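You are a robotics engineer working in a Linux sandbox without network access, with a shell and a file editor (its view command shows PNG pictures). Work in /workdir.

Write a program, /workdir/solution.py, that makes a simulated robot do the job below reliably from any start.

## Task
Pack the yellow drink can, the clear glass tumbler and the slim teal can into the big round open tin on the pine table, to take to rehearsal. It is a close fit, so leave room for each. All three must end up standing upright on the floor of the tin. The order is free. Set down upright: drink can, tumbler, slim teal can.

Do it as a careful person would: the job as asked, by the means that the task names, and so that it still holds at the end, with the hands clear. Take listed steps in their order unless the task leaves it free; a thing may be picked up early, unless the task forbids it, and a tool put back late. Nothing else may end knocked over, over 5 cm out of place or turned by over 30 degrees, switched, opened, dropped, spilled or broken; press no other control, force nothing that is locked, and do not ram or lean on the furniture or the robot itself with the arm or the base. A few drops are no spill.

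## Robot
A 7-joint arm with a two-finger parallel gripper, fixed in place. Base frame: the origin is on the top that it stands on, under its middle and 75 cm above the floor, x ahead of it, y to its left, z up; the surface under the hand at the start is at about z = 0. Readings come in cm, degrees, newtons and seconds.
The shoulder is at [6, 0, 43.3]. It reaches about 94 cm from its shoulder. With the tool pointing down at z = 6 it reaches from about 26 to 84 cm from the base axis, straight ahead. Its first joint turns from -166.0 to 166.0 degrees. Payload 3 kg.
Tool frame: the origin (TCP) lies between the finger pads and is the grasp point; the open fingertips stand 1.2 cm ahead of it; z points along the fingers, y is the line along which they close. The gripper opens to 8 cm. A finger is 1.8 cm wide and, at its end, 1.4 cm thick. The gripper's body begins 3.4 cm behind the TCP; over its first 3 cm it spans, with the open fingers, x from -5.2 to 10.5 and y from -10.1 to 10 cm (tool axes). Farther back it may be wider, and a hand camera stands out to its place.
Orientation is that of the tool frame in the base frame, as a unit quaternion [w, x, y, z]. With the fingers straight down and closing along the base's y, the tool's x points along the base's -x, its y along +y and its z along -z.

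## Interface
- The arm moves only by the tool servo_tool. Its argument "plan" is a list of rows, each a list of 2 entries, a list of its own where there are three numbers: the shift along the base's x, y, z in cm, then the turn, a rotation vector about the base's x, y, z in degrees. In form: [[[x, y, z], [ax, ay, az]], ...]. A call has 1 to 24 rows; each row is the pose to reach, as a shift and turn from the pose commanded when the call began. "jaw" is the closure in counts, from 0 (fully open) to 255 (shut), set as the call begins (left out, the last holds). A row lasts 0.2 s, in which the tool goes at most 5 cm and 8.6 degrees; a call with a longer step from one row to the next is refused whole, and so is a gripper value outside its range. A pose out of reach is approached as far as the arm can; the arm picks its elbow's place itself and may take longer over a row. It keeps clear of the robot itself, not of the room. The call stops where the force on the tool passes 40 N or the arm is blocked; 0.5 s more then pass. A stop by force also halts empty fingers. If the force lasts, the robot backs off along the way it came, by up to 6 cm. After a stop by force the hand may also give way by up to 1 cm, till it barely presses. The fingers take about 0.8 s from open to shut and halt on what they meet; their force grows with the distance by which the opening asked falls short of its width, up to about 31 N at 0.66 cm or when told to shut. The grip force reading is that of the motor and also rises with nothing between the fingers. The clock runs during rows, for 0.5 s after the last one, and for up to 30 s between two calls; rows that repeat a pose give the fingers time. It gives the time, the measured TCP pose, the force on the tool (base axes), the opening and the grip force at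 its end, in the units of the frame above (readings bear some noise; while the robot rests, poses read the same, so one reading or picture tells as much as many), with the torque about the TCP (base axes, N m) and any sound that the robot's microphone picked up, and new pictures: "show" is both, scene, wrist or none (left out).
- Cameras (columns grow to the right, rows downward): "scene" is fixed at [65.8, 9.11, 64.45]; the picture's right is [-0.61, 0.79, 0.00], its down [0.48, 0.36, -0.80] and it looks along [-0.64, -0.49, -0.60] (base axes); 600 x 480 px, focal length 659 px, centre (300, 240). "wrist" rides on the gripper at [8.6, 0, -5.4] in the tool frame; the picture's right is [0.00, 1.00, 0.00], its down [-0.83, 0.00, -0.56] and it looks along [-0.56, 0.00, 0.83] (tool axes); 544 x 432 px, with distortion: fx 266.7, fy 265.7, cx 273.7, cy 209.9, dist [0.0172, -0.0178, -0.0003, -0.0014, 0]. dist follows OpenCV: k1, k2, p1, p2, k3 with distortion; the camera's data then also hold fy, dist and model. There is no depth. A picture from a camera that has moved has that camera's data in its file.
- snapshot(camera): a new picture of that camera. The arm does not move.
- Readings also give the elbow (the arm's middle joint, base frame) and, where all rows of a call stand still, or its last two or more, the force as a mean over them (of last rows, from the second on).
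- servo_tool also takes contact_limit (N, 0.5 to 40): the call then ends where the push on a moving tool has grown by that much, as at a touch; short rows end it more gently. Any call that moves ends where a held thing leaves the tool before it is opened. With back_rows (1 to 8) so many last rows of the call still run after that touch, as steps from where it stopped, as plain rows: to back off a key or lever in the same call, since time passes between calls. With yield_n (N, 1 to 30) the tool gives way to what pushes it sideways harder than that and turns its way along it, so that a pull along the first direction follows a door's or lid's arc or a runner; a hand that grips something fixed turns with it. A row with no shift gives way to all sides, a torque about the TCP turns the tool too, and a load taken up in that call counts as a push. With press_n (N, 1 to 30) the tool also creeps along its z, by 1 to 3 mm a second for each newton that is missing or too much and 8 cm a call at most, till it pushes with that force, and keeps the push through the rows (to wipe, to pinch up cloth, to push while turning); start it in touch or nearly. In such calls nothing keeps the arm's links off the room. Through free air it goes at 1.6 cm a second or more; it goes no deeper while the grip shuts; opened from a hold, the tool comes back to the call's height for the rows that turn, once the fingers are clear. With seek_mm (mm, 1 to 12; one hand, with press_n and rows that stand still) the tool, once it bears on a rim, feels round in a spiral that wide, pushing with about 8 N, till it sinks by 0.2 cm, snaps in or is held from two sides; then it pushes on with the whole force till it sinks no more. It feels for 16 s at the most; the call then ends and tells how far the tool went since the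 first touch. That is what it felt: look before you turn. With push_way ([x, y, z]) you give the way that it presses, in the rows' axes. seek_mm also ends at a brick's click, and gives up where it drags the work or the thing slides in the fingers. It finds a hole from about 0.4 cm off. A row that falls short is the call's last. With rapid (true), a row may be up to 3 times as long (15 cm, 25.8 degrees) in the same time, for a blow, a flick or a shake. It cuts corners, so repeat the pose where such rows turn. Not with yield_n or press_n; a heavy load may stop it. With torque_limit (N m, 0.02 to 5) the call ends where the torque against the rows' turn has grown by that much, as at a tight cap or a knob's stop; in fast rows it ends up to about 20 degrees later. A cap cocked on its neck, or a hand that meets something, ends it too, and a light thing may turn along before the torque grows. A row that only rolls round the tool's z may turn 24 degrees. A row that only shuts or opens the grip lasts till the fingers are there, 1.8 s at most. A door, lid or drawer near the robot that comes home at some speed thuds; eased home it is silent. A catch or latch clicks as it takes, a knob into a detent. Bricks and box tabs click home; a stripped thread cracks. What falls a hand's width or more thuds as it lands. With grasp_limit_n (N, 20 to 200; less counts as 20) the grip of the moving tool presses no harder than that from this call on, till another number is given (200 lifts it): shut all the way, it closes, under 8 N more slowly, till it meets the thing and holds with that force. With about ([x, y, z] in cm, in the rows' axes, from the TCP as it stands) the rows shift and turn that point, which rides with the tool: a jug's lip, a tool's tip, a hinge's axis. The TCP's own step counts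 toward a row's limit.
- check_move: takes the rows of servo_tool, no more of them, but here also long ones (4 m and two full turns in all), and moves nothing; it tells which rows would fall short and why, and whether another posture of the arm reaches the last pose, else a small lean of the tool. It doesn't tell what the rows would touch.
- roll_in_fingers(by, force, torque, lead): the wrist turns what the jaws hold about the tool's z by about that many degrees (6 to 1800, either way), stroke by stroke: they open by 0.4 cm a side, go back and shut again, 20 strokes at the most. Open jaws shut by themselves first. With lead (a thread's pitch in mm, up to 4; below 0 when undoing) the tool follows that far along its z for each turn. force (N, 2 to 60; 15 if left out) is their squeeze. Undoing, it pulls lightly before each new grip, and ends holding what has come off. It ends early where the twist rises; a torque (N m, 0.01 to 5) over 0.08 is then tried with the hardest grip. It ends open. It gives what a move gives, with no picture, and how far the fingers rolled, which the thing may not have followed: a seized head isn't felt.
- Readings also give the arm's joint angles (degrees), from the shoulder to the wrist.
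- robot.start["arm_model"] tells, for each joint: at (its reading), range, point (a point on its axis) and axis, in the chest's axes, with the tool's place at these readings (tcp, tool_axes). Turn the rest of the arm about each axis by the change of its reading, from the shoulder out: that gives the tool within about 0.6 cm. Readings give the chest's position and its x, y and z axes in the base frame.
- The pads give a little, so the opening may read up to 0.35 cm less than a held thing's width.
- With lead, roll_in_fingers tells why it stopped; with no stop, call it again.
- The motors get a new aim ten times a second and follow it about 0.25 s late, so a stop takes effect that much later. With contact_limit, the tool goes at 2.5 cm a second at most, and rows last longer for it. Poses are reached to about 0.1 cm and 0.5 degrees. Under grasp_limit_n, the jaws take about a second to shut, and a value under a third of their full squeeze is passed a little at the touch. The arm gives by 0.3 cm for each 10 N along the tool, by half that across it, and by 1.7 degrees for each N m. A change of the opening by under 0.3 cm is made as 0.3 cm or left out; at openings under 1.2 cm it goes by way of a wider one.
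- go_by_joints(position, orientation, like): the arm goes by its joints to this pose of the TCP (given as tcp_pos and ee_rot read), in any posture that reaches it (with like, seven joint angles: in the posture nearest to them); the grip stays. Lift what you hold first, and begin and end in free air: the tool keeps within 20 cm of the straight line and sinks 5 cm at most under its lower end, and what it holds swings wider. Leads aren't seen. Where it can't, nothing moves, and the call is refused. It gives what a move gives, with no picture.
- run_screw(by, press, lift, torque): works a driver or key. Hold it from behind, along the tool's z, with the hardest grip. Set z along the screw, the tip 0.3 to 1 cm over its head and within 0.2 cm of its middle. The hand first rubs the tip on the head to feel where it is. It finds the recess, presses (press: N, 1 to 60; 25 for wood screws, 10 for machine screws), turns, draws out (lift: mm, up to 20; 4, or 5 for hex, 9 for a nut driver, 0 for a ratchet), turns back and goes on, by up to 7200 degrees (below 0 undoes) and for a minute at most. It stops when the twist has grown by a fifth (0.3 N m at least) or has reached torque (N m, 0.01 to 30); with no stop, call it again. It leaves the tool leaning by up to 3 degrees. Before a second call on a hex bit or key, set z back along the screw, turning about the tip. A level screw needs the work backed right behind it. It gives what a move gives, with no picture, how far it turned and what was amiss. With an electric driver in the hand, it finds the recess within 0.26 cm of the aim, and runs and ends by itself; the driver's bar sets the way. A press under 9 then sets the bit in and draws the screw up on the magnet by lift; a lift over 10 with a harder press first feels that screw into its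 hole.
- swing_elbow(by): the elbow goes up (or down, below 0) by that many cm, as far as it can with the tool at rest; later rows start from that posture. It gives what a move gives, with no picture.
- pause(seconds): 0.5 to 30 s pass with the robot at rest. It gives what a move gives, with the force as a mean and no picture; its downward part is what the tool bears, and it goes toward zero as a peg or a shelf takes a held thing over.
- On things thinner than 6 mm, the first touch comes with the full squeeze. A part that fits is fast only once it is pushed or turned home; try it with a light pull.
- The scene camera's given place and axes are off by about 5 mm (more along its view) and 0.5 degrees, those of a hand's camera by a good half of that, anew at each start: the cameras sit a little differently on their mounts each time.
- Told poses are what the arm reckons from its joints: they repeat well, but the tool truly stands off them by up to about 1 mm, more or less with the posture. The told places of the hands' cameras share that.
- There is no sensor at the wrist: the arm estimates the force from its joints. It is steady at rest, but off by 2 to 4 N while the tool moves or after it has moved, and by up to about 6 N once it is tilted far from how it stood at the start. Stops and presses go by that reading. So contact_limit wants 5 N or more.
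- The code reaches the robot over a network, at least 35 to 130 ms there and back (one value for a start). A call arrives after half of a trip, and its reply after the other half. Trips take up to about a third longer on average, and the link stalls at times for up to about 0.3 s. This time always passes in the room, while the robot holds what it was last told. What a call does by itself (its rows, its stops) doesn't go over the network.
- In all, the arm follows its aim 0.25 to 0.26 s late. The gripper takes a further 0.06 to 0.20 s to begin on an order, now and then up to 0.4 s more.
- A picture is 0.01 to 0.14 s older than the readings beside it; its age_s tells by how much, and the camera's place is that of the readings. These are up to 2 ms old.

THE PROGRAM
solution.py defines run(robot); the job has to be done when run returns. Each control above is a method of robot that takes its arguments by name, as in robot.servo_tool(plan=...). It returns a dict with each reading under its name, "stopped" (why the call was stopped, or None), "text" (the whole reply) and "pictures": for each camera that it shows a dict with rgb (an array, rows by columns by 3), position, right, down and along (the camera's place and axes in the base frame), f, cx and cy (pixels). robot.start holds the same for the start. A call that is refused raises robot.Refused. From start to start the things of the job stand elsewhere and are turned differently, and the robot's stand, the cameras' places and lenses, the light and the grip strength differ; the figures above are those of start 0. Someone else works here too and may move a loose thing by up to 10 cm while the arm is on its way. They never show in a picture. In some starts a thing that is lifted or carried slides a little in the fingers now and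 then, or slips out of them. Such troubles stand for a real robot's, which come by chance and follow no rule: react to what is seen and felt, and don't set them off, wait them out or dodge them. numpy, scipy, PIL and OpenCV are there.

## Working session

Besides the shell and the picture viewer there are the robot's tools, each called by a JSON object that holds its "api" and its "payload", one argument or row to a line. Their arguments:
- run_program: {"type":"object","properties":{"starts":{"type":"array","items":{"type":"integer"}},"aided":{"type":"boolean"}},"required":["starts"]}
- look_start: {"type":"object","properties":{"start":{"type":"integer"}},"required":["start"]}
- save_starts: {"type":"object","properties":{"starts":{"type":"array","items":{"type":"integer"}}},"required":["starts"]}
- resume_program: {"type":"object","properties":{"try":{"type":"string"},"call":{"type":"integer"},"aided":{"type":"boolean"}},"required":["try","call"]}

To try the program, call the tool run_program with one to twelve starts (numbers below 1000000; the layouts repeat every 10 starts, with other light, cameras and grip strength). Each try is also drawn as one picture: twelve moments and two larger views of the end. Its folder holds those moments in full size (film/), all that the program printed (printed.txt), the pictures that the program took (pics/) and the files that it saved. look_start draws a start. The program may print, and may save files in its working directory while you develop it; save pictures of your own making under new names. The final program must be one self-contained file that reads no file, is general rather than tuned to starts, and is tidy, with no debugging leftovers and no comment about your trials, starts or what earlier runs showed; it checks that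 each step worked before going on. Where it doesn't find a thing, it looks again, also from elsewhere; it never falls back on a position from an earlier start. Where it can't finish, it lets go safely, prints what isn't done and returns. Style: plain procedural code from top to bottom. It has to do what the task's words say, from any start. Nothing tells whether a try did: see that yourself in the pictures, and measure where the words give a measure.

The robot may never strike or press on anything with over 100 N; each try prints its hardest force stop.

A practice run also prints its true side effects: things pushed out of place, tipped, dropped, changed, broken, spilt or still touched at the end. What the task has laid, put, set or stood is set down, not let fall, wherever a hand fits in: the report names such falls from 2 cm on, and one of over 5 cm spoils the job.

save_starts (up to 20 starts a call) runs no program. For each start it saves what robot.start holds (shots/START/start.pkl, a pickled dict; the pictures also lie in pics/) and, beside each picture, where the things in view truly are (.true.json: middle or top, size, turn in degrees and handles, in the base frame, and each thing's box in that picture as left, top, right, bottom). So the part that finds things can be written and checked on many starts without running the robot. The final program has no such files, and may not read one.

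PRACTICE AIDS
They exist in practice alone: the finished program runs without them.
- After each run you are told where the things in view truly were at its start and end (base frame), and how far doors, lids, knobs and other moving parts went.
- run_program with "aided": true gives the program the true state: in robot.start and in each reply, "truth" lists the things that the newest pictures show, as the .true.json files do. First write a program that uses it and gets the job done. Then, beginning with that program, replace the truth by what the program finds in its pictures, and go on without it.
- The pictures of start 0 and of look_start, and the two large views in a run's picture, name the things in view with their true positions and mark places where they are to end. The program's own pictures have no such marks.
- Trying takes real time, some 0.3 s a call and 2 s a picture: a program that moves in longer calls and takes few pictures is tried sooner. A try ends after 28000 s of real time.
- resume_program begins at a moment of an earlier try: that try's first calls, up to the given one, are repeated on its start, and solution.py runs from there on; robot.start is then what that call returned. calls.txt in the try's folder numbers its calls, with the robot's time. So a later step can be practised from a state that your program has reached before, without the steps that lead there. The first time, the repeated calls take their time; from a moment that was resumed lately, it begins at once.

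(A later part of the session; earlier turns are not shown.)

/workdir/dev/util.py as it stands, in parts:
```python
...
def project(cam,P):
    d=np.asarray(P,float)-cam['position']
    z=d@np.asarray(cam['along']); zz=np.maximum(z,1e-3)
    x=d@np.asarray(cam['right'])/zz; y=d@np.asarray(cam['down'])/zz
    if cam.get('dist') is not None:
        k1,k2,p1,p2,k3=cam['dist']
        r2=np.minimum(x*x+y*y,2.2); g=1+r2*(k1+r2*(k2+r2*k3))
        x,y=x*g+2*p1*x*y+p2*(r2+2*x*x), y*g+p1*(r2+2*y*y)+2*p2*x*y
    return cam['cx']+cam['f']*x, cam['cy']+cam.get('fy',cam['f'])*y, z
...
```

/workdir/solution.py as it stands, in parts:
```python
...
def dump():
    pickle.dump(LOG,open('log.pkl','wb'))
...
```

```bash
cd /workdir/dev; cat > p0_head.py <<'EOF'
"""Pack the tumbler, the drink can and the slim can upright into the round tin.

Lengths are in cm and angles in degrees, in the base frame. A pose is
[x, y, z, yaw, lean, roll]: with all three angles at zero the fingers point down
and close along y; a positive lean tips the fingers towards the hand camera.
"""
import cv2
import numpy as np
from scipy import ndimage
from scipy.optimize import least_squares
from scipy.spatial.transform import Rotation

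SHOULDER = np.array([6.0, 0.0, 43.3])
PLINTH = (np.array([-19.5, -13.0, 0.0]), np.array([15.5, 22.0, 10.0]))
WRIST_RANGE = (23.0, 70.8)
YAW_RANGE = (-100, 190)
PALM = 3.4
UP = np.array([0.0, 0.0, 1.0])

TIN, GLASS, CAN, SLIM, MUG = "tin", "tumbler", "drink can", "slim can", "mug"
ORDER = (GLASS, CAN, SLIM)
RADIUS = {TIN: 9.1, GLASS: 3.95, CAN: 3.3, SLIM: 2.65, MUG: 3.95}
HEIGHT = {TIN: 7.6, GLASS: 9.2, CAN: 11.5, SLIM: 13.4, MUG: 9.5}
RIM = {TIN: 8.95, GLASS: 3.8, CAN: 2.7, SLIM: 2.45, MUG: 3.7}
TIN_INSIDE = 8.75
TIN_FLOOR = 0.4
GLASS_TAPER = 3.5


class Trouble(Exception):
    """A step did not work out."""


EOF
cat > p1_motion.py <<'EOF'
# ---------------------------------------------------------------- geometry

def heading(angle):
    return np.array([np.cos(np.radians(angle)), np.sin(np.radians(angle))])


def azimuth(point):
    return np.degrees(np.arctan2(point[1] - SHOULDER[1], point[0] - SHOULDER[0]))


def axes_of(poses):
    angles = np.asarray(poses, float)[..., 3:] + [0, 180, 0]
    return Rotation.from_euler("ZYX", angles, degrees=True).as_matrix()


def pose_of(reading):
    qw, qx, qy, qz = reading["ee_rot"]
    turn = Rotation.from_quat([qx, qy, qz, qw]) * Rotation.from_euler("y", 180, degrees=True)
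    yaw, lean, roll = turn.as_euler("ZYX", degrees=True)
    wound = azimuth(reading["tcp_pos"]) - reading["joint angles"][6]
    yaw += 360 * round((wound - yaw) / 360)
    return np.array([*reading["tcp_pos"], yaw, lean, -roll])


def raised(pose, by):
    return pose + np.array([0, 0, by, 0, 0, 0])


def box_points(xs, ys, zs, step=0.8):
    lines = [np.linspace(a, b, int(np.ceil(abs(b - a) / step)) + 1) for a, b in (xs, ys, zs)]
    grid = np.stack(np.meshgrid(*lines, indexing="ij"), -1)
    skin = np.ones(grid.shape[:3], bool)
    skin[1:-1, 1:-1, 1:-1] = False
    return grid[skin]


def circle_points(middle, axis, radius, count):
    across = np.cross(axis, [0.0, 1.0, 0.0] if abs(axis[1]) < 0.9 else [1.0, 0.0, 0.0])
    across /= np.linalg.norm(across)
    t = np.linspace(0, 2 * np.pi, count, endpoint=False)[:, None]
    return middle + radius * (np.cos(t) * across + np.sin(t) * np.cross(axis, across))


def hand_points(opening):
    """Points on the fingers, the hand, its cameras and the wrist, in the tool frame."""
    parts = [box_points((-2.3, 2.3), (-10.1, 10.1), (-4.2, -PALM)),
             box_points((-3.2, 3.2), (-10.3, 10.3), (-12.6, -7.0), 2.5),
             box_points((-5.2, -2.3), (-1.8, 1.8), (-8.0, -3.9), 1.4),
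             box_points((6.7, 10.5), (-1.8, 1.8), (-7.6, -PALM), 1.3)]
    parts += [circle_points(-UP * back, UP, 6.0, 12) for back in (16, 21, 26, 30)]
    for side in (1, -1):
        inner = side * opening / 2
        parts.append(box_points((-0.9, 0.9), (inner, inner + side * 1.4), (-0.8, 1.2), 0.7))
        parts.append(box_points((-1.0, 1.0), (inner + side * 0.6, inner + side * 2.4), (-PALM, -1.8), 1.0))
    return np.vstack(parts)


def load_points(load):
    """Points on a held thing, in the tool frame."""
    name = load["name"]
    return np.vstack([circle_points(load["top"] - load["axis"] * depth, load["axis"], RADIUS[name], 16)
                      for depth in np.linspace(0, HEIGHT[name], 5)])


def wrist_distance(poses):
    """How far the middle of the wrist is from the shoulder."""
    way = axes_of(poses)[..., 2]
    flange = np.asarray(poses)[..., :3] - 20.7 * way - SHOULDER
    along = np.sum(flange * way, -1)
    aside = np.linalg.norm(flange - along[..., None] * way, axis=-1)
    return np.hypot(along, aside - 8.8)


def in_range(poses, slack=0.0):
    distance = wrist_distance(poses)
    return (distance > WRIST_RANGE[0] - slack) & (distance < WRIST_RANGE[1] + slack / 2)


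def into_range(pose):
    """The pose, shifted as little as needed towards or away from the base to be in reach."""
    shifts = np.array(sorted(np.arange(-30, 30.1, 0.5), key=abs))
    shifts = shifts[shifts > 14 - np.linalg.norm(pose[:2] - SHOULDER[:2])]
    options = np.tile(pose, (len(shifts), 1))
    options[:, :2] += shifts[:, None] * heading(azimuth(pose))
    return options[np.argmax(in_range(options))]


def height_of(world, name):
    return HEIGHT[name] + (TIN_FLOOR if name in world["packed"] else 0.0)


def clearance(world, poses, points, but=(), plinth=True):
    """For each pose, the gap between these tool points and everything around them."""
    poses = np.atleast_2d(poses)
    p = poses[:, None, :3] + np.einsum("nij,mj->nmi", axes_of(poses), points)
    table = world["table"]
    gap = table["wall"] - 1.0 - (p[..., :2] - SHOULDER[:2]) @ table["out"]
    gap = np.minimum(gap, np.linalg.norm(p[..., :2] - SHOULDER[:2], axis=-1) - 8.5)
    if plinth:
        outside = np.maximum(np.maximum(PLINTH[0] - p, p - PLINTH[1]), 0)
        gap = np.minimum(gap, np.linalg.norm(outside, axis=-1))
    for name, place in world["places"].items():
        if name in but:
            continue
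        aside = np.linalg.norm(p[..., :2] - place, axis=-1) - RADIUS[name]
        if name == TIN:
            aside = np.maximum(aside, TIN_INSIDE - RADIUS[TIN] - aside)
        above = p[..., 2] - height_of(world, name)
        gap = np.minimum(gap, np.hypot(np.maximum(aside, 0), np.maximum(above, 0)))
    return gap.min(1)


# ---------------------------------------------------------------- moving

def here(world):
    return pose_of(world["reading"])


def spread(path, step, turn):
    """Poses along the path, at most this step and turn apart, easing in and out."""
    path = np.array(path)
    legs = np.diff(path, axis=0)
    size = np.maximum(np.linalg.norm(legs[:, :3], axis=1) / step, np.abs(legs[:, 3:]).sum(1) / turn)
    ends = np.r_[0, np.cumsum(size + 1e-6)]
    count = int(np.ceil(ends[-1])) + 2
    pace = np.minimum(np.minimum(np.arange(count), np.arange(count)[::-1]) + 1, 3.0)
    while pace.sum() < 3 * ends[-1]:
        pace = np.insert(pace, len(pace) // 2, pace.max() if len(pace) > 4 else pace.max() + 1)
    marks = np.cumsum(pace) / pace.sum() * ends[-1]
    return np.column_stack([np.interp(marks, ends, column) for column in path.T])


def rows_for(start, poses):
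    """Plan rows from the start pose; the turn runs on past half a circle."""
    turns = Rotation.from_matrix(axes_of(poses) @ axes_of(start).T).as_rotvec(degrees=True)
    rows, last = [], np.zeros(3)
    for pose, turn in zip(poses, turns):
        other = turn * (1 - 360 / max(np.linalg.norm(turn), 1e-9))
        last = min(turn, other, key=lambda t: np.linalg.norm(t - last))
        rows.append([(pose[:3] - start[:3]).tolist(), last.tolist()])
    return rows


def follow(world, path, step=3.5, **options):
    """Run through the poses of the path. Returns why the arm stopped, or None."""
    poses = spread([here(world), *path], step, 7.5)
    for part in np.array_split(poses, int(np.ceil(len(poses) / 22))):
        world["reading"] = world["robot"].servo_tool(plan=rows_for(here(world), part), **options)
        note(world)
        if world["reading"]["stopped"]:
            return world["reading"]["stopped"]
    return None


def set_opening(world, opening):
    jaw = int(round(255 * (1 - np.clip(opening / 8.0, 0, 1))))
    world["reading"] = world["robot"].servo_tool(plan=[[[0, 0, 0], [0, 0, 0]]], jaw=jaw)
    note(world)
    return world["reading"]["gripper_width"]


def arm_can_follow(world, path):
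    start = here(world)
    corners = [start, *path]
    poses = []
    for a, b in zip(corners, corners[1:]):
        count = 1 + int(np.abs(b - a)[3:].sum() // 50)
        poses += [a + (b - a) * (k + 1) / count for k in range(count)]
    return "fall short" not in world["robot"].check_move(plan=rows_for(start, np.array(poses)))["text"]


def carried_points(world):
    points = hand_points(world["reading"]["gripper_width"])
    return np.vstack([points, load_points(world["load"])]) if world["load"] else points


def aloft(world, pose, points):
    """The pose, raised till all these tool points pass over everything on the table."""
    tallest = max([PLINTH[1][2]] + [height_of(world, name) for name in world["places"]])
    lowest = pose[2] + (points @ axes_of(pose)[2]).min()
    return into_range(raised(pose, max(0.0, tallest + 2.5 - lowest)))


def find_route(world, goal, then=()):
    """A way to the goal that is clear of the room and that the arm can follow, also further on."""
    start, points, table = here(world), carried_points(world), world["table"]
    first, last = aloft(world, start, points), aloft(world, goal, points)
    routes = [[first, last, goal]]
    for distance, back in ((48, 26), (40, 32), (58, 26)):
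        spot = SHOULDER[:2] + table["along"] * distance + table["out"] * (table["wall"] - back)
        z = max(first[2], last[2])
        routes.append([first, np.r_[spot, z, (first[3:] + last[3:]) / 2], last, goal])
        routes.append([first, np.r_[spot, z, first[3:]], np.r_[spot, z, last[3:]], last, goal])
    needed = min(1.5, clearance(world, [start, goal], points).min() - 0.2)
    for route in routes:
        poses = spread([start, first, *route[1:]], 2.5, 10)
        reached = in_range(poses, 1.5)
        if (reached[np.argmax(reached):].all() and clearance(world, poses, points).min() >= needed
                and arm_can_follow(world, [*route, *then])):
            return route
    return None


def travel(world, route):
    stopped = follow(world, route, 2.5 if world["load"] else 4.0)
    if stopped:
        raise Trouble(stopped)


EOF
cat > p3_plan.py <<'EOF'
# ---------------------------------------------------------------- choosing grips and places

def yaws_at(point, step=10):
    return azimuth(point) + np.arange(YAW_RANGE[0], YAW_RANGE[1] + 1, step)


def shortfall(gap, wanted):
    return np.maximum(wanted - gap, 0) / wanted


def grip_pose(name, place, base, yaw, lean, side):
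    """Where the tool goes to take a can by its body, or the tumbler by its wall on one side."""
    tip = np.radians(abs(lean))
    rim = RADIUS[name] if name == GLASS else RIM[name] + 0.1
    depth = min(1.6 if name == GLASS else 2.4, (PALM - 0.45 - rim * np.sin(tip)) / np.cos(tip))
    spot = place + heading(yaw + 90) * side * (RIM[GLASS] - 0.1)
    return np.array([*spot, base + HEIGHT[name] - depth, yaw, lean, side * GLASS_TAPER])


def load_from(name, pose, top, axis):
    """Where a thing with this top and axis sits in the tool frame."""
    axes = axes_of(pose)
    return {"name": name, "top": axes.T @ (top - pose[:3]), "axis": axes.T @ axis}


def grip_options(world, name):
    """Ways to take a standing thing, the best first, as (yaw, lean, side)."""
    place = world["places"][name]
    base = height_of(world, name) - HEIGHT[name]
    sides, leans = ((1, -1), (0, 10, 20, 30)) if name == GLASS else ((0,), (0, 10, 20, 28, 35, 41, 46))
    options = [(yaw, lean, side) for yaw in yaws_at(place) for lean in leans for side in sides]
    poses = np.array([grip_pose(name, place, base, *option) for option in options])
    usable = in_range(poses) & in_range(raised(poses, 6))
    options, poses = np.array(options)[usable], poses[usable]
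    if not len(poses):
        return []
    gap = clearance(world, poses, hand_points(OPENING[name]), but=[name])
    wrist = wrist_distance(raised(poses, 14))
    cost = (poses[:, 4] / (10 if name == GLASS else 25) + 6 * shortfall(gap, 2.5) ** 2
            + 3 * shortfall(wrist - 18, 8) + shortfall(72 - wrist_distance(poses), 4)
            + np.abs(poses[:, 3] - azimuth(place) - 20) / 250)
    return [tuple(options[k]) for k in np.argsort(cost) if gap[k] > 0.4]


def upright_pose(load, spot, base, yaw):
    """The tool pose that holds the load upright with its foot at this spot and height."""
    axis = load["axis"]
    pose = np.array([0, 0, 0, yaw, np.degrees(np.arcsin(axis[0])), np.degrees(np.arctan2(-axis[1], -axis[2]))])
    pose[:3] = np.array([*spot, base + HEIGHT[load["name"]]]) - axes_of(pose) @ load["top"]
    return pose


def arrangements(world):
    """Spots in the tin for all things not yet packed, with the least gap that each choice leaves."""
    middle = world["places"][TIN]
    todo = [name for name in ORDER if name not in world["packed"]]
    fixed = {name: world["places"][name] - middle for name in world["packed"]}

    def gaps(flat):
        spots = {**fixed, **dict(zip(todo, flat.reshape(-1, 2)))}
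        found = [TIN_INSIDE - RADIUS[name] - np.linalg.norm(spots[name]) for name in todo]
        found += [np.linalg.norm(spots[a] - spots[b]) - RADIUS[a] - RADIUS[b]
                  for a in ORDER for b in ORDER if a < b and (a in todo or b in todo)]
        return np.array(found)

    found = []
    for angle in range(0, 360, 20 if not fixed else 60):
        for sense in (1, -1):
            guess = np.ravel([4.5 * heading(angle + sense * 120 * k) for k in range(len(todo))])
            flat = least_squares(lambda f: np.r_[np.exp(-3 * gaps(f)), 0.002 * (f - guess)], guess).x
            if all(np.abs(flat - other).max() > 0.3 for _, other in found):
                found.append((gaps(flat).min(), flat))
    best = max(gap for gap, _ in found)
    return [(gap, dict(zip(todo, middle + flat.reshape(-1, 2)))) for gap, flat in found if gap > best - 0.2]


def set_down_options(world, load, spot, base):
    """Costs and poses for standing the load at the spot, for every usable yaw."""
    name = load["name"]
    poses = np.array([upright_pose(load, spot, base, yaw) for yaw in yaws_at(spot, 15)])
    gap = clearance(world, poses, hand_points(RELEASE[name]), but=[name])
    wrist = wrist_distance(raised(poses, 13))
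    cost = (6 * shortfall(gap, 2.0) ** 2 + 4 * shortfall(wrist - 20, 7)
            + np.abs(poses[:, 3] - azimuth(spot) - 20) / 250)
    usable = (gap > 0.3) & in_range(poses) & in_range(raised(poses, 13), 1.0)
    return [(cost[k], poses[k]) for k in np.argsort(cost) if usable[k]]


def likely_load(world, name):
    options = grip_options(world, name)
    option = options[0] if options else (0, 0, 0)
    place = world["places"][name]
    return load_from(name, grip_pose(name, place, 0, *option), np.array([*place, HEIGHT[name]]), UP)


def packing_options(world, load):
    """Spots and yaws for the load in the tin that leave room for the rest, the best first."""
    later = [likely_load(world, name) for name in ORDER
             if name in world["places"] and name not in world["packed"] and name != load["name"]]
    options = []
    for gap, spots in arrangements(world):
        future = {**world, "places": dict(world["places"]), "packed": list(world["packed"])}
        ways = set_down_options(future, load, spots[load["name"]], TIN_FLOOR)
        cost, last = -5 * gap, load["name"]
        for other in later:
            future["places"][last] = spots[last]
            future["packed"].append(last)
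            last = other["name"]
            cost += min([3.0] + [way[0] for way in set_down_options(future, other, spots[last], TIN_FLOOR)])
        options += [(cost + own, spots[load["name"]], pose[3]) for own, pose in ways[:4]]
    return [option[1:] for option in sorted(options, key=lambda option: option[0])]


EOF
cat > p2_table.py <<'EOF'
# ---------------------------------------------------------------- seeing

def project(camera, points):
    """Column, row and depth of points in a camera's picture."""
    offset = np.asarray(points, float) - camera["position"]
    depth = offset @ camera["along"]
    x = offset @ camera["right"] / np.maximum(depth, 0.01)
    y = offset @ camera["down"] / np.maximum(depth, 0.01)
    if camera.get("dist") is not None:
        k1, k2, p1, p2, k3 = camera["dist"]
        r2 = np.minimum(x * x + y * y, 2.2)
        gain = 1 + r2 * (k1 + r2 * (k2 + r2 * k3))
        x, y = (x * gain + 2 * p1 * x * y + p2 * (r2 + 2 * x * x),
                y * gain + 2 * p2 * x * y + p1 * (r2 + 2 * y * y))
    return camera["cx"] + camera["f"] * x, camera["cy"] + camera.get("fy", camera["f"]) * y, depth


def top_view(camera, image, z, xs, ys):
    x, y = np.meshgrid(xs, ys)
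    u, v, depth = project(camera, np.stack([x, y, np.full_like(x, z)], -1))
    rows, columns = image.shape[:2]
    seen = (depth > 2) & (u > 2) & (u < columns - 3) & (v > 2) & (v < rows - 3)
    return cv2.remap(image, u.astype(np.float32), v.astype(np.float32), cv2.INTER_LINEAR), seen


def find_table(cameras):
    """The table's direction, from its grain and edges, and where it ends. The wall is at its far side."""
    xs, ys = np.arange(-45, 115, 0.5), np.arange(-105, 105, 0.5)
    wood, grain = np.zeros((len(ys), len(xs)), bool), np.zeros(180)
    for camera in cameras:
        image, seen = top_view(camera, cv2.GaussianBlur(camera["rgb"].astype(np.float32), (0, 0), 1), 0, xs, ys)
        log = np.log(image + 4)
        warmth = log[..., 0] - log[..., 2]
        hue = (log[..., 0] - log[..., 1]) / np.maximum(warmth, 0.05)
        lit = seen & (image[..., 0] > 45) & (hue > 0.2) & (hue < 0.7)
        if lit.sum() < 2000:
            continue
        mask = ndimage.binary_opening(lit & (warmth > max(0.5, 0.72 * np.percentile(warmth[lit], 90))), iterations=4)
        wood |= mask
        gy, gx = np.gradient(ndimage.gaussian_filter(log[..., 0], 1.3))
        near = ndimage.binary_dilation(mask, iterations=2) & ndimage.binary_erosion(seen, iterations=4)
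        grain += np.bincount(np.round(np.degrees(np.arctan2(gy, gx))[near]).astype(int) % 180,
                             np.minimum(np.hypot(gx, gy)[near], 0.02), 180)
    if wood.sum() < 2000:
        return None
    labels, count = ndimage.label(ndimage.binary_dilation(wood, iterations=8))
    rows, columns = np.nonzero(wood & (labels == 1 + np.argmax(ndimage.sum(wood, labels, range(1, count + 1)))))
    points = np.column_stack([xs[columns], ys[rows]]) - SHOULDER[:2]

    def edge_sharpness(angle):
        profile = np.histogram(points @ heading(angle), 1500, (-150, 150))[0].astype(float)
        return np.sum(ndimage.gaussian_filter1d(profile, 4, order=1) ** 2)

    rough = np.argmax(ndimage.gaussian_filter1d(grain, 2, mode="wrap"))
    out = heading(max(rough + np.arange(-4.1, 4.2, 0.4), key=edge_sharpness))
    if np.percentile(points @ out, [0.3, 99.7]).sum() < 0:
        out = -out
    along = np.array([-out[1], out[0]])
    if np.mean(points @ along) < 0:
        along = -along
    front, wall = np.percentile(points @ out, [0.3, 99.7])
    near, far = np.percentile(points @ along, [0.3, 99.7])
    return {"out": out, "along": along, "wall": wall, "front": front, "near": near, "far": far}


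EOF
cat > p9_aided.py <<'EOF'
import pickle
OPENING = {GLASS: 4.0, CAN: 8.0, SLIM: 8.0}
RELEASE = {GLASS: 2.4, CAN: 8.0, SLIM: 7.0}
LOG=[]
NAMES={'tin of toffees':TIN,'tumbler':GLASS,'drink can':CAN,'slim can':SLIM,'mug':MUG}
def note(world):
    r=world['reading']
    if r['stopped']: print('  stop',r['time'],r['tcp_pos'],r['force'],r['gripper_width'],r['stopped'][:110],r.get('sound',''))
def look(world,tag,both=False):
    o=world['robot'].servo_tool(plan=[[[0,0,0],[0,0,0]]],show='both' if both else 'wrist')
    world['reading']=o
    LOG.append((tag,o))
    T={}
    for t in o['truth']:
        if t['name']=='cookie tin': world['places'][TIN]=np.array(t['top'][:2])
        if t['name'] in NAMES:
            n=NAMES[t['name']]; T[n]=t
            if world['load'] and world['load']['name']==n: continue
            p=np.array(t['centre'][:2])
            if n in world['places'] and np.linalg.norm(p-world['places'][n])>.5: print('  moved',n,world['places'][n],p,tag,o['time'],o['tcp_pos'])
            world['places'][n]=p
    return T
def station(world,s,back,z,yaw,lean):
    t=world['table']; p=SHOULDER[:2]+t['along']*s+t['out']*(t['wall']-back)
    return np.array([*p,z,azimuth(SHOULDER[:2]+t['along'])+yaw,lean,0])
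def job(world):
    cams=list(world['reading']['pictures'].values())
    LOG.append(('start',world['reading']))
    world['table']=find_table(cams)
    for k,st in enumerate([(32,28,34,0,35),(50,26,34,80,30),(62,26,32,0,15),(48,26,34,-80,30)]):
        r=find_route(world,station(world,*st))
        if r is None: print('no route station',k); continue
        travel(world,r); look(world,'survey%d'%k,True); cams+=list(world['reading']['pictures'].values())
    world['table']=find_table(cams)
    for name in ORDER:
      for attempt in range(3):
        set_opening(world,OPENING[name])
        for n,opt in enumerate(grip_options(world,name)[:15]):
            place=world['places'][name]
            g=grip_pose(name,place,0,*opt)
            r=find_route(world,raised(g,6),[g,into_range(raised(g,15))])
            if r: break
        else: raise Trouble('no grip')
        print(name,'grip',n,np.round(g,1),'rel',round(opt[0]-azimuth(place)),len(r))
        travel(world,r); look(world,'hover '+name,True)
        if np.linalg.norm(place-world['places'][name])>1: continue
        g=grip_pose(name,world['places'][name],0,*opt)
        follow(world,[g],1.5,contact_limit=8)
        wd=set_opening(world,0)
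        look(world,'grip '+name)
        load=world['load']=load_from(name,here(world),np.array([*world['places'].pop(name),HEIGHT[name]]),UP)
        top=aloft(world,here(world),carried_points(world))
        if np.linalg.norm(g[:2]-SHOULDER[:2])<24: top[:2]+=heading(azimuth(g))*1.5
        st=follow(world,[top],2)
        T=look(world,'lift '+name); print('  w',wd,world['reading']['grasp_force'],T.get(name),np.round(here(world),1))
        if st: return
        for n,(spot,yaw) in enumerate(packing_options(world,load)[:15]):
            p=upright_pose(load,spot,TIN_FLOOR,yaw)
            r=find_route(world,aloft(world,p,carried_points(world)),[p])
            if r: break
        else: raise Trouble('no place')
        print('  place',n,np.round(p,1),'rel',round(yaw-azimuth(spot)),len(r),np.round(spot,1))
        tin=world['places'][TIN]
        st=follow(world,r,2.5); T=look(world,'over '+name); print('  over',T.get(name),np.round(here(world),1))
        if st: look(world,'lost',True); return
        p[:2]+=world['places'][TIN]-tin; spot=spot+world['places'][TIN]-tin
        follow(world,[np.r_[p[:2],here(world)[2:]]])
        follow(world,[raised(p,1.2)],2,contact_limit=8); look(world,'low '+name)
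        follow(world,[raised(p,-.8)],.25,contact_limit=5); print('  dz',round(here(world)[2]-p[2],2))
        set_opening(world,RELEASE[name]); world['load']=None; world['places'][name]=spot; world['packed'].append(name)
        follow(world,[into_range(raised(here(world),14))],2.5); T=look(world,'after '+name); print('  after',T.get(name))
        break
def run(robot):
    world={'robot':robot,'reading':robot.start,'places':{},'packed':[],'load':None}
    try: job(world)
    except Trouble as e: print('TROUBLE',e)
    pickle.dump(LOG,open('log.pkl','wb'))
    print('.'*1500)
EOF
cat p0_head.py p1_motion.py p2_table.py p3_plan.py p9_aided.py > ../solution.py; sed -i "s/print('.'\*1500)/pass/" ../solution.py; cd ..; python3 -c "import solution"
```

```text
(no output)
```

{"api": "run_program", "payload": {
  "starts": [9,6],
  "aided": true
}}

```text
start 9: the program ran to its end; ended at 122 s after 73 calls; force stops 0; side effects: none; picture: runs/007_start9/film.png
truly, at the start (base frame, cm): drink can middle [5.4, -16.5, 5.8], turned -27.0 degrees; cookie tin top [11.9, -39.2, 0.4], turned -25.0 degrees; tumbler middle [31.7, -31.9, 4.6], turned 140.0 degrees; slim can middle [41.3, -41.0, 6.7], turned -130.0 degrees
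truly, at the end (base frame, cm): drink can middle [15.4, -36.0, 6.2], turned 100.0 degrees; tumbler middle [8.2, -40.1, 5.0], turned 132.0 degrees; slim can middle [15.2, -43.0, 7.1], turned -158.0 degrees; tin of toffees middle [11.9, -39.2, 3.8], turned -25.0 degrees; mug middle [34.9, -75.7, 4.8], turned -135.0 degrees; lid middle [-12.7, -19.8, 0.9], turned -135.0 degrees
r [ 31.7 -31.9] [ 41.4 -31. ] hover tumbler 23.9 [33.64, -28.68, 13.62]
tumbler grip 0 [ 44.3 -28.7   7.6 -51.2   0.    3.5] rel -10 3
  w 0.43 38.9 {'name': 'tumbler', 'centre': [41.4, -31.0, 20.5], 'size': [8.0, 7.8, 9.2], 'yaw': 148.0, 'tilt': 0, 'foot_top_z': [15.9, 25.1]} [ 44.3 -28.7  23.5 -51.1   0.1   3. ]
  place 0 [ 11.5 -38.6   8.1 -67.    0.1   3.2] rel 20 3 [  8.1 -40. ]
  over {'name': 'tumbler', 'centre': [8.1, -40.0, 20.6], 'size': [8.0, 7.8, 9.2], 'yaw': 131.0, 'tilt': 1, 'foot_top_z': [16.0, 25.2]} [ 11.5 -38.6  23.6 -67.3  -0.    3.6]
  stop 51.8 [11.47, -38.66, 8.07] [-0.2, -2.0, -3.9] 0.43 stopped in row 8: the force on the tool changed by as much as was asked; the commanded pose now lies on the ro 
  dz 0.01
  after {'name': 'tumbler', 'centre': [8.2, -40.1, 5.0], 'size': [8.0, 7.8, 9.2], 'yaw': 132.0, 'tilt': 0, 'foot_top_z': [0.4, 9.6]}
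drink can grip 0 [  5.4 -16.5  10.2 -92.1  46.    0. ] rel 0 3
  w 6.53 39.0 {'name': 'drink can', 'centre': [5.3, -18.1, 21.7], 'size': [6.6, 6.6, 11.5], 'yaw': -27.0, 'tilt': 0, 'foot_top_z': [16.0, 27.5]} [  5.4 -18.   26.  -92.   46.2  -0.5]
  place 0 [ 15.3 -36.1  10.5  34.4  46.   -0.4] rel 110 3 [ 15.3 -36.1]
  over {'name': 'drink can', 'centre': [15.4, -36.0, 21.7], 'size': [6.6, 6.6, 11.5], 'yaw': 100.0, 'tilt': 0, 'foot_top_z': [15.9, 27.4]} [ 15.3 -36.1  26.   34.   46.3  -0.2]
  stop 85.8 [15.22, -36.08, 10.52] [1.5, -0.8, -2.7] 6.53 stopped in row 8: the force on the tool changed by as much as was asked; the commanded pose now lies on the ro 
  dz 0.02
  after {'name': 'drink can', 'centre': [15.4, -36.0, 6.2], 'size': [6.6, 6.6, 11.5], 'yaw': 100.0, 'tilt': 0, 'foot_top_z': [0.4, 11.9]}
slim can grip 0 [ 41.3 -41.   11.  -29.3   0.    0. ] rel 20 3
  w 5.23 39.2 {'name': 'slim can', 'centre': [41.3, -41.0, 21.1], 'size': [5.3, 5.3, 13.4], 'yaw': -129.0, 'tilt': 0, 'foot_top_z': [14.4, 27.8]} [ 41.3 -41.1  25.4 -29.4  -0.1  -0.3]
  place 0 [ 15.2 -43.1  11.4 -57.9  -0.1  -0.3] rel 20 3 [ 15.2 -43.1]
  over {'name': 'slim can', 'centre': [15.3, -43.1, 21.2], 'size': [5.3, 5.3, 13.4], 'yaw': -157.0, 'tilt': 0, 'foot_top_z': [14.5, 28.0]} [ 15.3 -43.1  25.4 -57.5  -0.1  -0.1]
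  stop 118.0 [15.2, -43.13, 11.35] [0.7, -2.2, -1.9] 5.23 stopped in row 8: the force on the tool changed by as much as was asked; the commanded pose now lies on the ro 
  dz -0.03
  after {'name': 'slim can', 'centre': [15.2, -43.0, 7.1], 'size': [5.3, 5.3, 13.4], 'yaw': -158.0, 'tilt': 0, 'foot_top_z': [0.4, 13.8]}

start 6: the program ran to its end; ended at 119 s after 70 calls; force stops 0; side effects: none; picture: runs/007_start6/film.png
truly, at the start (base frame, cm): drink can middle [32.9, 29.6, 5.8], turned -45.0 degrees; cookie tin top [48.9, 20.2, 0.4], turned -133.0 degrees; tumbler middle [45.0, 49.3, 4.6], turned -45.0 degrees; slim can middle [80.2, 43.4, 6.7], turned 59.0 degrees
truly, at the end (base frame, cm): drink can middle [45.6, 17.2, 6.2], turned -69.0 degrees; cookie tin top [48.9, 20.2, 0.4], turned -133.0 degrees; tumbler middle [52.8, 21.0, 5.0], turned -73.0 degrees; slim can middle [45.9, 24.4, 7.1], turned -23.0 degrees; tin of toffees middle [48.9, 20.2, 3.8], turned -133.0 degrees
tumbler grip 0 [41.5 50.5  7.6 71.7  0.   3.5] rel 20 3
  w 0.48 43.5 {'name': 'tumbler', 'centre': [45.0, 49.3, 20.5], 'size': [8.0, 7.8, 9.2], 'yaw': -45.0, 'tilt': 0, 'foot_top_z': [15.9, 25.2]} [41.5 50.4 23.5 71.8 -0.1  3.2]
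  place 0 [50.1 23.7  7.9 44.2 -0.1  3.3] rel 20 3 [52.7 21. ]
  over {'name': 'tumbler', 'centre': [52.7, 21.1, 20.5], 'size': [8.0, 7.8, 9.2], 'yaw': -73.0, 'tilt': 0, 'foot_top_z': [15.9, 25.1]} [50.1 23.7 23.5 44.2 -0.1  3.5]
  stop 48.4 [50.18, 23.64, 7.94] [0.0, -0.3, -3.9] 0.48 stopped in row 9: the force on the tool changed by as much as was asked; the commanded pose now lies on the ro 
  dz 0.01
  after {'name': 'tumbler', 'centre': [52.8, 21.0, 5.0], 'size': [8.0, 7.8, 9.2], 'yaw': -73.0, 'tilt': 0, 'foot_top_z': [0.4, 9.6]}
drink can grip 0 [32.9 29.6  9.1 67.7  0.   0. ] rel 20 3
  w 6.54 42.8 {'name': 'drink can', 'centre': [32.9, 29.6, 21.7], 'size': [6.6, 6.6, 11.5], 'yaw': -45.0, 'tilt': 0, 'foot_top_z': [15.9, 27.4]} [32.9 29.7 25.  67.8  0.  -0.2]
  place 0 [45.6 17.2  9.5 43.5  0.  -0.2] rel 20 3 [45.5 17.2]
  over {'name': 'drink can', 'centre': [45.5, 17.1, 21.7], 'size': [6.6, 6.6, 11.5], 'yaw': -70.0, 'tilt': 0, 'foot_top_z': [15.9, 27.4]} [45.6 17.2 25.  43.6 -0.1 -0.1]
  stop 79.7 [45.65, 17.27, 9.53] [1.1, -0.6, -3.1] 6.54 stopped in row 9: the force on the tool changed by as much as was asked; the commanded pose now lies on the ro 
  dz -0.01
  after {'name': 'drink can', 'centre': [45.6, 17.2, 6.2], 'size': [6.6, 6.6, 11.5], 'yaw': -69.0, 'tilt': 0, 'foot_top_z': [0.4, 11.9]}
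slim can grip 0 [ 80.2  43.4  11.6 190.3  35.    0. ] rel 160 3
  w 5.25 41.6 {'name': 'slim can', 'centre': [80.1, 43.5, 20.5], 'size': [5.3, 5.3, 13.4], 'yaw': 56.0, 'tilt': 1, 'foot_top_z': [13.8, 27.2]} [ 80.2  43.5  25.9 190.2  35.1   0.2]
  place 0 [ 45.9  24.3  11.9 111.3  35.1   0.2] rel 80 3 [45.9 24.3]
  over {'name': 'slim can', 'centre': [45.9, 24.3, 20.2], 'size': [5.3, 5.3, 13.4], 'yaw': -23.0, 'tilt': 1, 'foot_top_z': [13.4, 26.9]} [ 45.9  24.2  26.  111.6  34.9  -0.2]
  stop 115.0 [45.86, 24.3, 12.89] [2.5, 1.0, -4.8] 5.22 stopped in row 4: the force on the tool changed by as much as was asked; the commanded pose now lies on the ro 
  dz 1.0
  after {'name': 'slim can', 'centre': [45.9, 24.4, 7.1], 'size': [5.3, 5.3, 13.4], 'yaw': -23.0, 'tilt': 0, 'foot_top_z': [0.4, 13.8]}
```

```bash
cd /workdir/dev; python3 - <<'EOF'
s=open('p9_aided.py').read()
s=s.replace("LOG=[]\n","LOG=[]\nimport builtins\ndef print(*a):\n    builtins.print(*a,file=open('notes.txt','a'))\n    if a[0] in('TROUBLE','  moved','no route station') or (a[0]=='  stop' and 'as much as' not in a[5]): builtins.print(*a)\n",1).replace("print('.'*1500)","pass")
open('p9_aided.py','w').write(s)
EOF
cat p0_head.py p1_motion.py p2_table.py p3_plan.py p9_aided.py > ../solution.py
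```

```text
(no output)
```

{"api": "run_program", "payload": {
  "starts": [0,1,2,3,4,5,7,8,11,13,20,25],
  "aided": true
}}

```text
start 0: the program ran to its end; ended at 122 s after 73 calls; force stops 0; side effects: none; picture: runs/008_start0/film.png
truly, at the start (base frame, cm): drink can middle [13.9, -17.2, 5.8], turned -47.0 degrees; cookie tin top [6.4, -34.9, 0.4], turned 161.0 degrees; tumbler middle [37.5, -33.4, 4.6], turned -43.0 degrees; slim can middle [28.2, -49.4, 6.7], turned 50.0 degrees; tin of toffees middle [6.4, -34.9, 3.8], turned 161.0 degrees
truly, at the end (base frame, cm): drink can middle [10.9, -34.8, 6.2], turned 26.0 degrees; tumbler middle [3.0, -33.1, 5.0], turned -165.0 degrees; slim can middle [6.2, -40.1, 7.1], turned -4.0 degrees; tin of toffees middle [6.4, -34.9, 3.8], turned 161.0 degrees; lid middle [-12.7, -19.8, 0.9], turned -135.0 degrees; mug middle [30.1, -70.8, 4.8], turned -135.0 degrees
  moved tumbler [ 37.5 -33.4] [ 39.4 -27.6] hover tumbler 24.4 [39.27, -30.08, 13.63]

start 1: the program ran to its end; ended at 109 s after 65 calls; force stops 0; side effects: none; picture: runs/008_start1/film.png
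truly, at the start (base frame, cm): drink can middle [53.7, 38.2, 5.8], turned -130.0 degrees; cookie tin top [43.1, 22.2, 0.4], turned 143.0 degrees; tumbler middle [41.2, 49.3, 4.6], turned 47.0 degrees; slim can middle [76.2, 43.7, 6.7], turned 47.0 degrees; tin of toffees middle [43.1, 22.2, 3.8], turned 143.0 degrees
truly, at the end (base frame, cm): drink can middle [38.8, 23.6, 6.2], turned 152.0 degrees; cookie tin top [43.1, 22.2, 0.4], turned 143.0 degrees; tumbler middle [45.7, 19.2, 5.0], turned 20.0 degrees; slim can middle [59.1, 34.3, 6.7], turned -32.0 degrees; tin of toffees middle [43.1, 22.2, 3.8], turned 143.0 degrees
  stop 107.4 [56.35, 32.9, 25.82] [0.8, 0.8, -0.1] 0.0 stopped in row 14: the held thing left the tool; the commanded pose is now the measured one

start 2: the program ran to its end; ended at 122 s after 70 calls; force stops 0; side effects: none; picture: runs/008_start2/film.png
truly, at the start (base frame, cm): drink can middle [41.2, 35.4, 5.8], turned -68.0 degrees; cookie tin top [52.4, 8.3, 0.4], turned -14.0 degrees; tumbler middle [33.7, 20.2, 4.6], turned -143.0 degrees; slim can middle [75.0, 44.7, 6.7], turned -138.0 degrees; tin of toffees middle [52.4, 8.3, 3.8], turned -14.0 degrees
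truly, at the end (base frame, cm): drink can middle [48.4, 6.6, 6.2], turned -119.0 degrees; cookie tin top [52.4, 8.3, 0.4], turned -14.0 degrees; tumbler middle [56.5, 7.6, 5.0], turned 96.0 degrees; slim can middle [51.2, 13.2, 7.1], turned 116.0 degrees; tin of toffees middle [52.4, 8.3, 3.8], turned -14.0 degrees

start 3: the program ran to its end; ended at 127 s after 71 calls; force stops 0; side effects: none; picture: runs/008_start3/film.png
truly, at the start (base frame, cm): drink can middle [22.1, 8.1, 5.8], turned 31.0 degrees; cookie tin top [56.1, 11.0, 0.4], turned 25.0 degrees; tumbler middle [31.2, 20.4, 4.6], turned 45.0 degrees; slim can middle [39.4, 27.6, 6.7], turned 47.0 degrees; tin of toffees middle [56.1, 11.0, 3.8], turned 25.0 degrees; lid middle [23.3, -16.3, 0.9], turned -45.0 degrees
truly, at the end (base frame, cm): drink can middle [52.9, 8.0, 6.2], turned -176.0 degrees; tumbler middle [60.0, 11.8, 5.0], turned -72.0 degrees; slim can middle [53.1, 15.1, 7.1], turned -66.0 degrees; tin of toffees middle [56.1, 11.0, 3.8], turned 25.0 degrees; mug middle [86.5, 33.8, 4.8], turned -45.0 degrees

start 4: the program ran to its end; ended at 107 s after 61 calls; force stops 0; side effects: none; picture: runs/008_start4/film.png
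truly, at the start (base frame, cm): drink can middle [46.9, 54.0, 5.8], turned -17.0 degrees; cookie tin top [57.1, 30.9, 0.4], turned -165.0 degrees; tumbler middle [55.6, 60.1, 4.6], turned -138.0 degrees; slim can middle [70.4, 45.0, 6.7], turned -41.0 degrees; lid middle [19.8, -12.7, 0.9], turned -45.0 degrees; tin of toffees middle [57.1, 30.9, 3.8], turned -165.0 degrees
truly, at the end (base frame, cm): drink can middle [53.0, 29.1, 6.2], turned -68.0 degrees; cookie tin top [57.1, 30.9, 0.4], turned -165.0 degrees; tumbler middle [61.2, 30.4, 5.0], turned 58.0 degrees; slim can middle [70.7, 44.8, 6.7], turned -42.0 degrees; tin of toffees middle [57.1, 30.9, 3.8], turned -165.0 degrees; mug middle [92.5, 51.8, 4.8], turned -45.0 degrees
  stop 106.3 [70.45, 44.98, 17.1] [0.8, 0.9, 0.3] 0.0 stopped in row 5: the held thing left the tool; the commanded pose is now the measured one

start 5: the program ran to its end; ended at 127 s after 70 calls; force stops 0; side effects: none; picture: runs/008_start5/film.png
truly, at the start (base frame, cm): drink can middle [25.1, 35.4, 5.8], turned -33.0 degrees; cookie tin top [36.1, 7.7, 0.4], turned 98.0 degrees; tumbler middle [47.8, 54.8, 4.6], turned -132.0 degrees; slim can middle [70.3, 56.1, 6.7], turned -45.0 degrees
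truly, at the end (base frame, cm): drink can middle [35.1, 12.3, 6.2], turned -13.0 degrees; tumbler middle [38.6, 4.8, 5.0], turned -54.0 degrees; slim can middle [31.1, 6.4, 7.1], turned 139.0 degrees; tin of toffees middle [36.1, 7.7, 3.8], turned 98.0 degrees

start 7: the program ran to its end; ended at 67 s after 41 calls; force stops 0; side effects: soda can was dropped, not set down; drink can was let fall 5 cm into its place; picture: runs/008_start7/film.png
truly, at the start (base frame, cm): drink can middle [21.3, 32.5, 5.8], turned -140.0 degrees; cookie tin top [45.9, 27.9, 0.4], turned 113.0 degrees; tumbler middle [40.4, 50.1, 4.6], turned 126.0 degrees; slim can middle [64.2, 43.0, 6.7], turned -45.0 degrees; tin of toffees middle [45.9, 27.9, 3.8], turned 113.0 degrees
truly, at the end (base frame, cm): drink can middle [20.7, 32.3, 5.8], turned -142.0 degrees; cookie tin top [45.9, 27.9, 0.4], turned 113.0 degrees; tumbler middle [49.8, 28.7, 5.0], turned 104.0 degrees; slim can middle [64.2, 43.0, 6.7], turned -45.0 degrees; tin of toffees middle [45.9, 27.9, 3.8], turned 113.0 degrees
  stop 65.0 [21.32, 32.47, 20.04] [-2.4, 0.2, -0.3] 0.41 stopped in row 7: the held thing left the tool; the commanded pose is now the measured one

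start 8: the program ran to its end; ended at 120 s after 74 calls; force stops 0; side effects: none; picture: runs/008_start8/film.png
truly, at the start (base frame, cm): drink can middle [41.7, 50.4, 5.8], turned -162.0 degrees; cookie tin top [42.5, 13.9, 0.4], turned 74.0 degrees; tumbler middle [48.0, 35.6, 4.6], turned 127.0 degrees; slim can middle [55.1, 28.7, 6.7], turned -45.0 degrees; tin of toffees middle [42.5, 13.9, 3.8], turned 74.0 degrees
truly, at the end (base frame, cm): drink can middle [45.9, 10.8, 6.2], turned 83.0 degrees; tumbler middle [38.8, 14.8, 5.0], turned 58.0 degrees; slim can middle [45.8, 17.9, 7.1], turned -36.0 degrees; tin of toffees middle [42.5, 13.9, 3.8], turned 74.0 degrees
  moved tumbler [48.  35.6] [46.9 43.5] hover tumbler 25.2 [44.35, 34.92, 13.65]

start 11: the program crashed; ended at 1 s after 1 calls; force stops 0; side effects: none; picture: runs/008_start11/film.png
truly, at the start (base frame, cm): drink can middle [53.7, 38.2, 5.8], turned -130.0 degrees; cookie tin top [43.1, 22.2, 0.4], turned 143.0 degrees; tumbler middle [41.2, 49.3, 4.6], turned 47.0 degrees; slim can middle [76.2, 43.7, 6.7], turned 47.0 degrees; lid middle [19.8, -12.7, 0.9], turned -45.0 degrees; tin of toffees middle [43.1, 22.2, 3.8], turned 143.0 degrees
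truly, at the end (base frame, cm): drink can middle [53.7, 38.2, 5.8], turned -130.0 degrees; cookie tin top [43.1, 22.2, 0.4], turned 143.0 degrees; tumbler middle [41.2, 49.3, 4.6], turned 47.0 degrees; slim can middle [76.2, 43.7, 6.7], turned 47.0 degrees; lid middle [19.8, -12.7, 0.9], turned -45.0 degrees; tin of toffees middle [43.1, 22.2, 3.8], turned 143.0 degrees
no route station 0
no route station 1
no route station 2
no route station 3
Traceback (most recent call last):
  File "solution.py", line 499, in run
    try: job(world)
         ~~~^^^^^^^
  File "solution.py", line 462, in job
    for n,opt in enumerate(grip_options(world,name)[:15]):
                           ~~~~~~~~~~~~^^^^^^^^^^^^
  File "solution.py", line 335, in grip_options
    place = world["places"][name]
            ~~~~~~~~~~~~~~~^^^^^^
KeyError: 'tumbler'

start 13: the program ran to its end; ended at 126 s after 71 calls; force stops 0; side effects: drink can was let fall 3 cm into its place; picture: runs/008_start13/film.png
truly, at the start (base frame, cm): drink can middle [22.1, 8.1, 5.8], turned 30.0 degrees; cookie tin top [56.1, 11.0, 0.4], turned 25.0 degrees; tumbler middle [31.3, 20.4, 4.6], turned 45.0 degrees; slim can middle [39.5, 27.6, 6.7], turned 47.0 degrees; tin of toffees middle [56.1, 11.0, 3.8], turned 25.0 degrees
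truly, at the end (base frame, cm): drink can middle [52.0, 8.3, 6.2], turned -160.0 degrees; tumbler middle [60.1, 10.5, 5.0], turned -74.0 degrees; slim can middle [54.1, 15.2, 7.1], turned 100.0 degrees; tin of toffees middle [56.1, 11.0, 3.8], turned 25.0 degrees; mug middle [86.5, 33.7, 4.8], turned -45.0 degrees
  stop 85.7 [51.93, 9.16, 13.7] [0.9, -1.0, 0.7] 6.55 stopped in row 9: the arm was blocked (forearm on something outside); the commanded pose is now the measured o 
  stop 87.8 [52.02, 8.99, 13.57] [1.9, -1.8, 1.2] 6.55 stopped in row 4: the arm was blocked (forearm on something outside); the commanded pose is now the measured o 
  moved drink can [51.97788466  9.18326441] [52.   8.3] after drink can 91.8 [52.05, 8.99, 27.46]
  stop 122.4 [54.02, 15.24, 12.61] [-0.5, 2.2, -0.5] 5.26 stopped in row 3: the arm was blocked (forearm on something outside); the commanded pose is now the measured o

start 20: the program ran to its end; ended at 122 s after 69 calls; force stops 0; side effects: none; picture: runs/008_start20/film.png
truly, at the start (base frame, cm): drink can middle [13.9, -17.2, 5.8], turned -47.0 degrees; cookie tin top [6.4, -34.9, 0.4], turned 161.0 degrees; tumbler middle [37.5, -33.4, 4.6], turned -43.0 degrees; slim can middle [28.1, -49.4, 6.7], turned 50.0 degrees; tin of toffees middle [6.4, -34.9, 3.8], turned 161.0 degrees; lid middle [-12.7, -19.8, 0.9], turned -135.0 degrees
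truly, at the end (base frame, cm): drink can middle [10.8, -34.8, 6.2], turned 27.0 degrees; tumbler middle [2.9, -33.0, 5.0], turned -151.0 degrees; slim can middle [6.0, -40.0, 7.1], turned -4.0 degrees; tin of toffees middle [6.4, -34.9, 3.8], turned 161.0 degrees; lid middle [-12.7, -19.8, 0.9], turned -135.0 degrees; mug middle [30.1, -70.8, 4.8], turned -135.0 degrees

start 25: the program ran to its end; ended at 129 s after 74 calls; force stops 0; side effects: none; picture: runs/008_start25/film.png
truly, at the start (base frame, cm): drink can middle [25.1, 35.4, 5.8], turned -33.0 degrees; cookie tin top [36.1, 7.7, 0.4], turned 98.0 degrees; tumbler middle [47.8, 54.8, 4.6], turned -132.0 degrees; slim can middle [70.3, 56.1, 6.7], turned -45.0 degrees; tin of toffees middle [36.1, 7.7, 3.8], turned 98.0 degrees
truly, at the end (base frame, cm): drink can middle [35.1, 12.1, 6.2], turned -15.0 degrees; tumbler middle [38.7, 4.8, 5.0], turned -55.0 degrees; slim can middle [31.2, 6.2, 7.1], turned 138.0 degrees; tin of toffees middle [36.1, 7.7, 3.8], turned 98.0 degrees
  moved drink can [25.1 35.4] [25.  28.5] hover drink can 60.1 [25.06, 35.42, 15.13]
```

```bash
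cd /workdir/runs; for d in $(ls -d */ | tail -12); do echo $d $(grep -h dz $d/notes.txt | tr -d '\n') '|' $(grep -h ' grip ' $d/notes.txt | sed 's/.* grip \([0-9]*\) \[\(.*\)\]\(.*\)/\1 \2 \3/' | awk '{print $1,"lean",$6,$8,$9,$10";"}'); done
```

```text
008_start0/ dz -0.01 dz 0.01 dz 0.0 | 0 lean 0. rel 20 3; 0 lean 0. rel 20 3; 0 lean 41. rel -10 3; 0 lean 0. rel 20 3;
008_start1/ dz 0.07 dz 0.04 | 0 lean 0. rel 20 3; 0 lean 0. rel 20 3; 0 lean 28. rel 160 3;
008_start11/ |
008_start13/ dz 0.0 dz 3.0 dz 1.21 | 0 lean 0. rel 20 3; 0 lean 46. rel 0 4; 0 lean 0. rel 20 3;
008_start2/ dz 0.89 dz -0.0 dz -0.01 | 0 lean 0. rel 20 3; 0 lean 0. rel 20 3; 0 lean 20. rel 170 3;
008_start20/ dz -0.01 dz 0.02 dz -0.01 | 0 lean 0. rel 20 3; 0 lean 41. rel -10 3; 0 lean 0. rel 20 3;
008_start25/ dz 0.0 dz 0.01 dz -0.01 | 0 lean 0. rel 20 3; 0 lean 0. rel 20 3; 0 lean 0. rel 20 3; 0 lean 28. rel 170 3;
008_start3/ dz 0.01 dz -0.01 dz -0.03 | 0 lean 0. rel 20 3; 0 lean 46. rel 0 4; 0 lean 0. rel 20 3;
008_start4/ dz 0.04 dz 0.01 | 0 lean 0. rel 160 3; 0 lean 0. rel 20 3; 0 lean 0. rel 20 3;
008_start5/ dz -0.02 dz 0.02 dz -0.01 | 0 lean 0. rel 20 3; 0 lean 0. rel 20 3; 0 lean 28. rel 170 3;
008_start7/ dz 0.01 | 0 lean 0. rel 20 3; 0 lean 0. rel 20 3;
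008_start8/ dz -0.0 dz 0.03 dz 0.01 | 0 lean 0. rel 60 3; 0 lean 0. rel 60 3; 0 lean 0. rel 20 3; 0 lean 0. rel 20 3;
```

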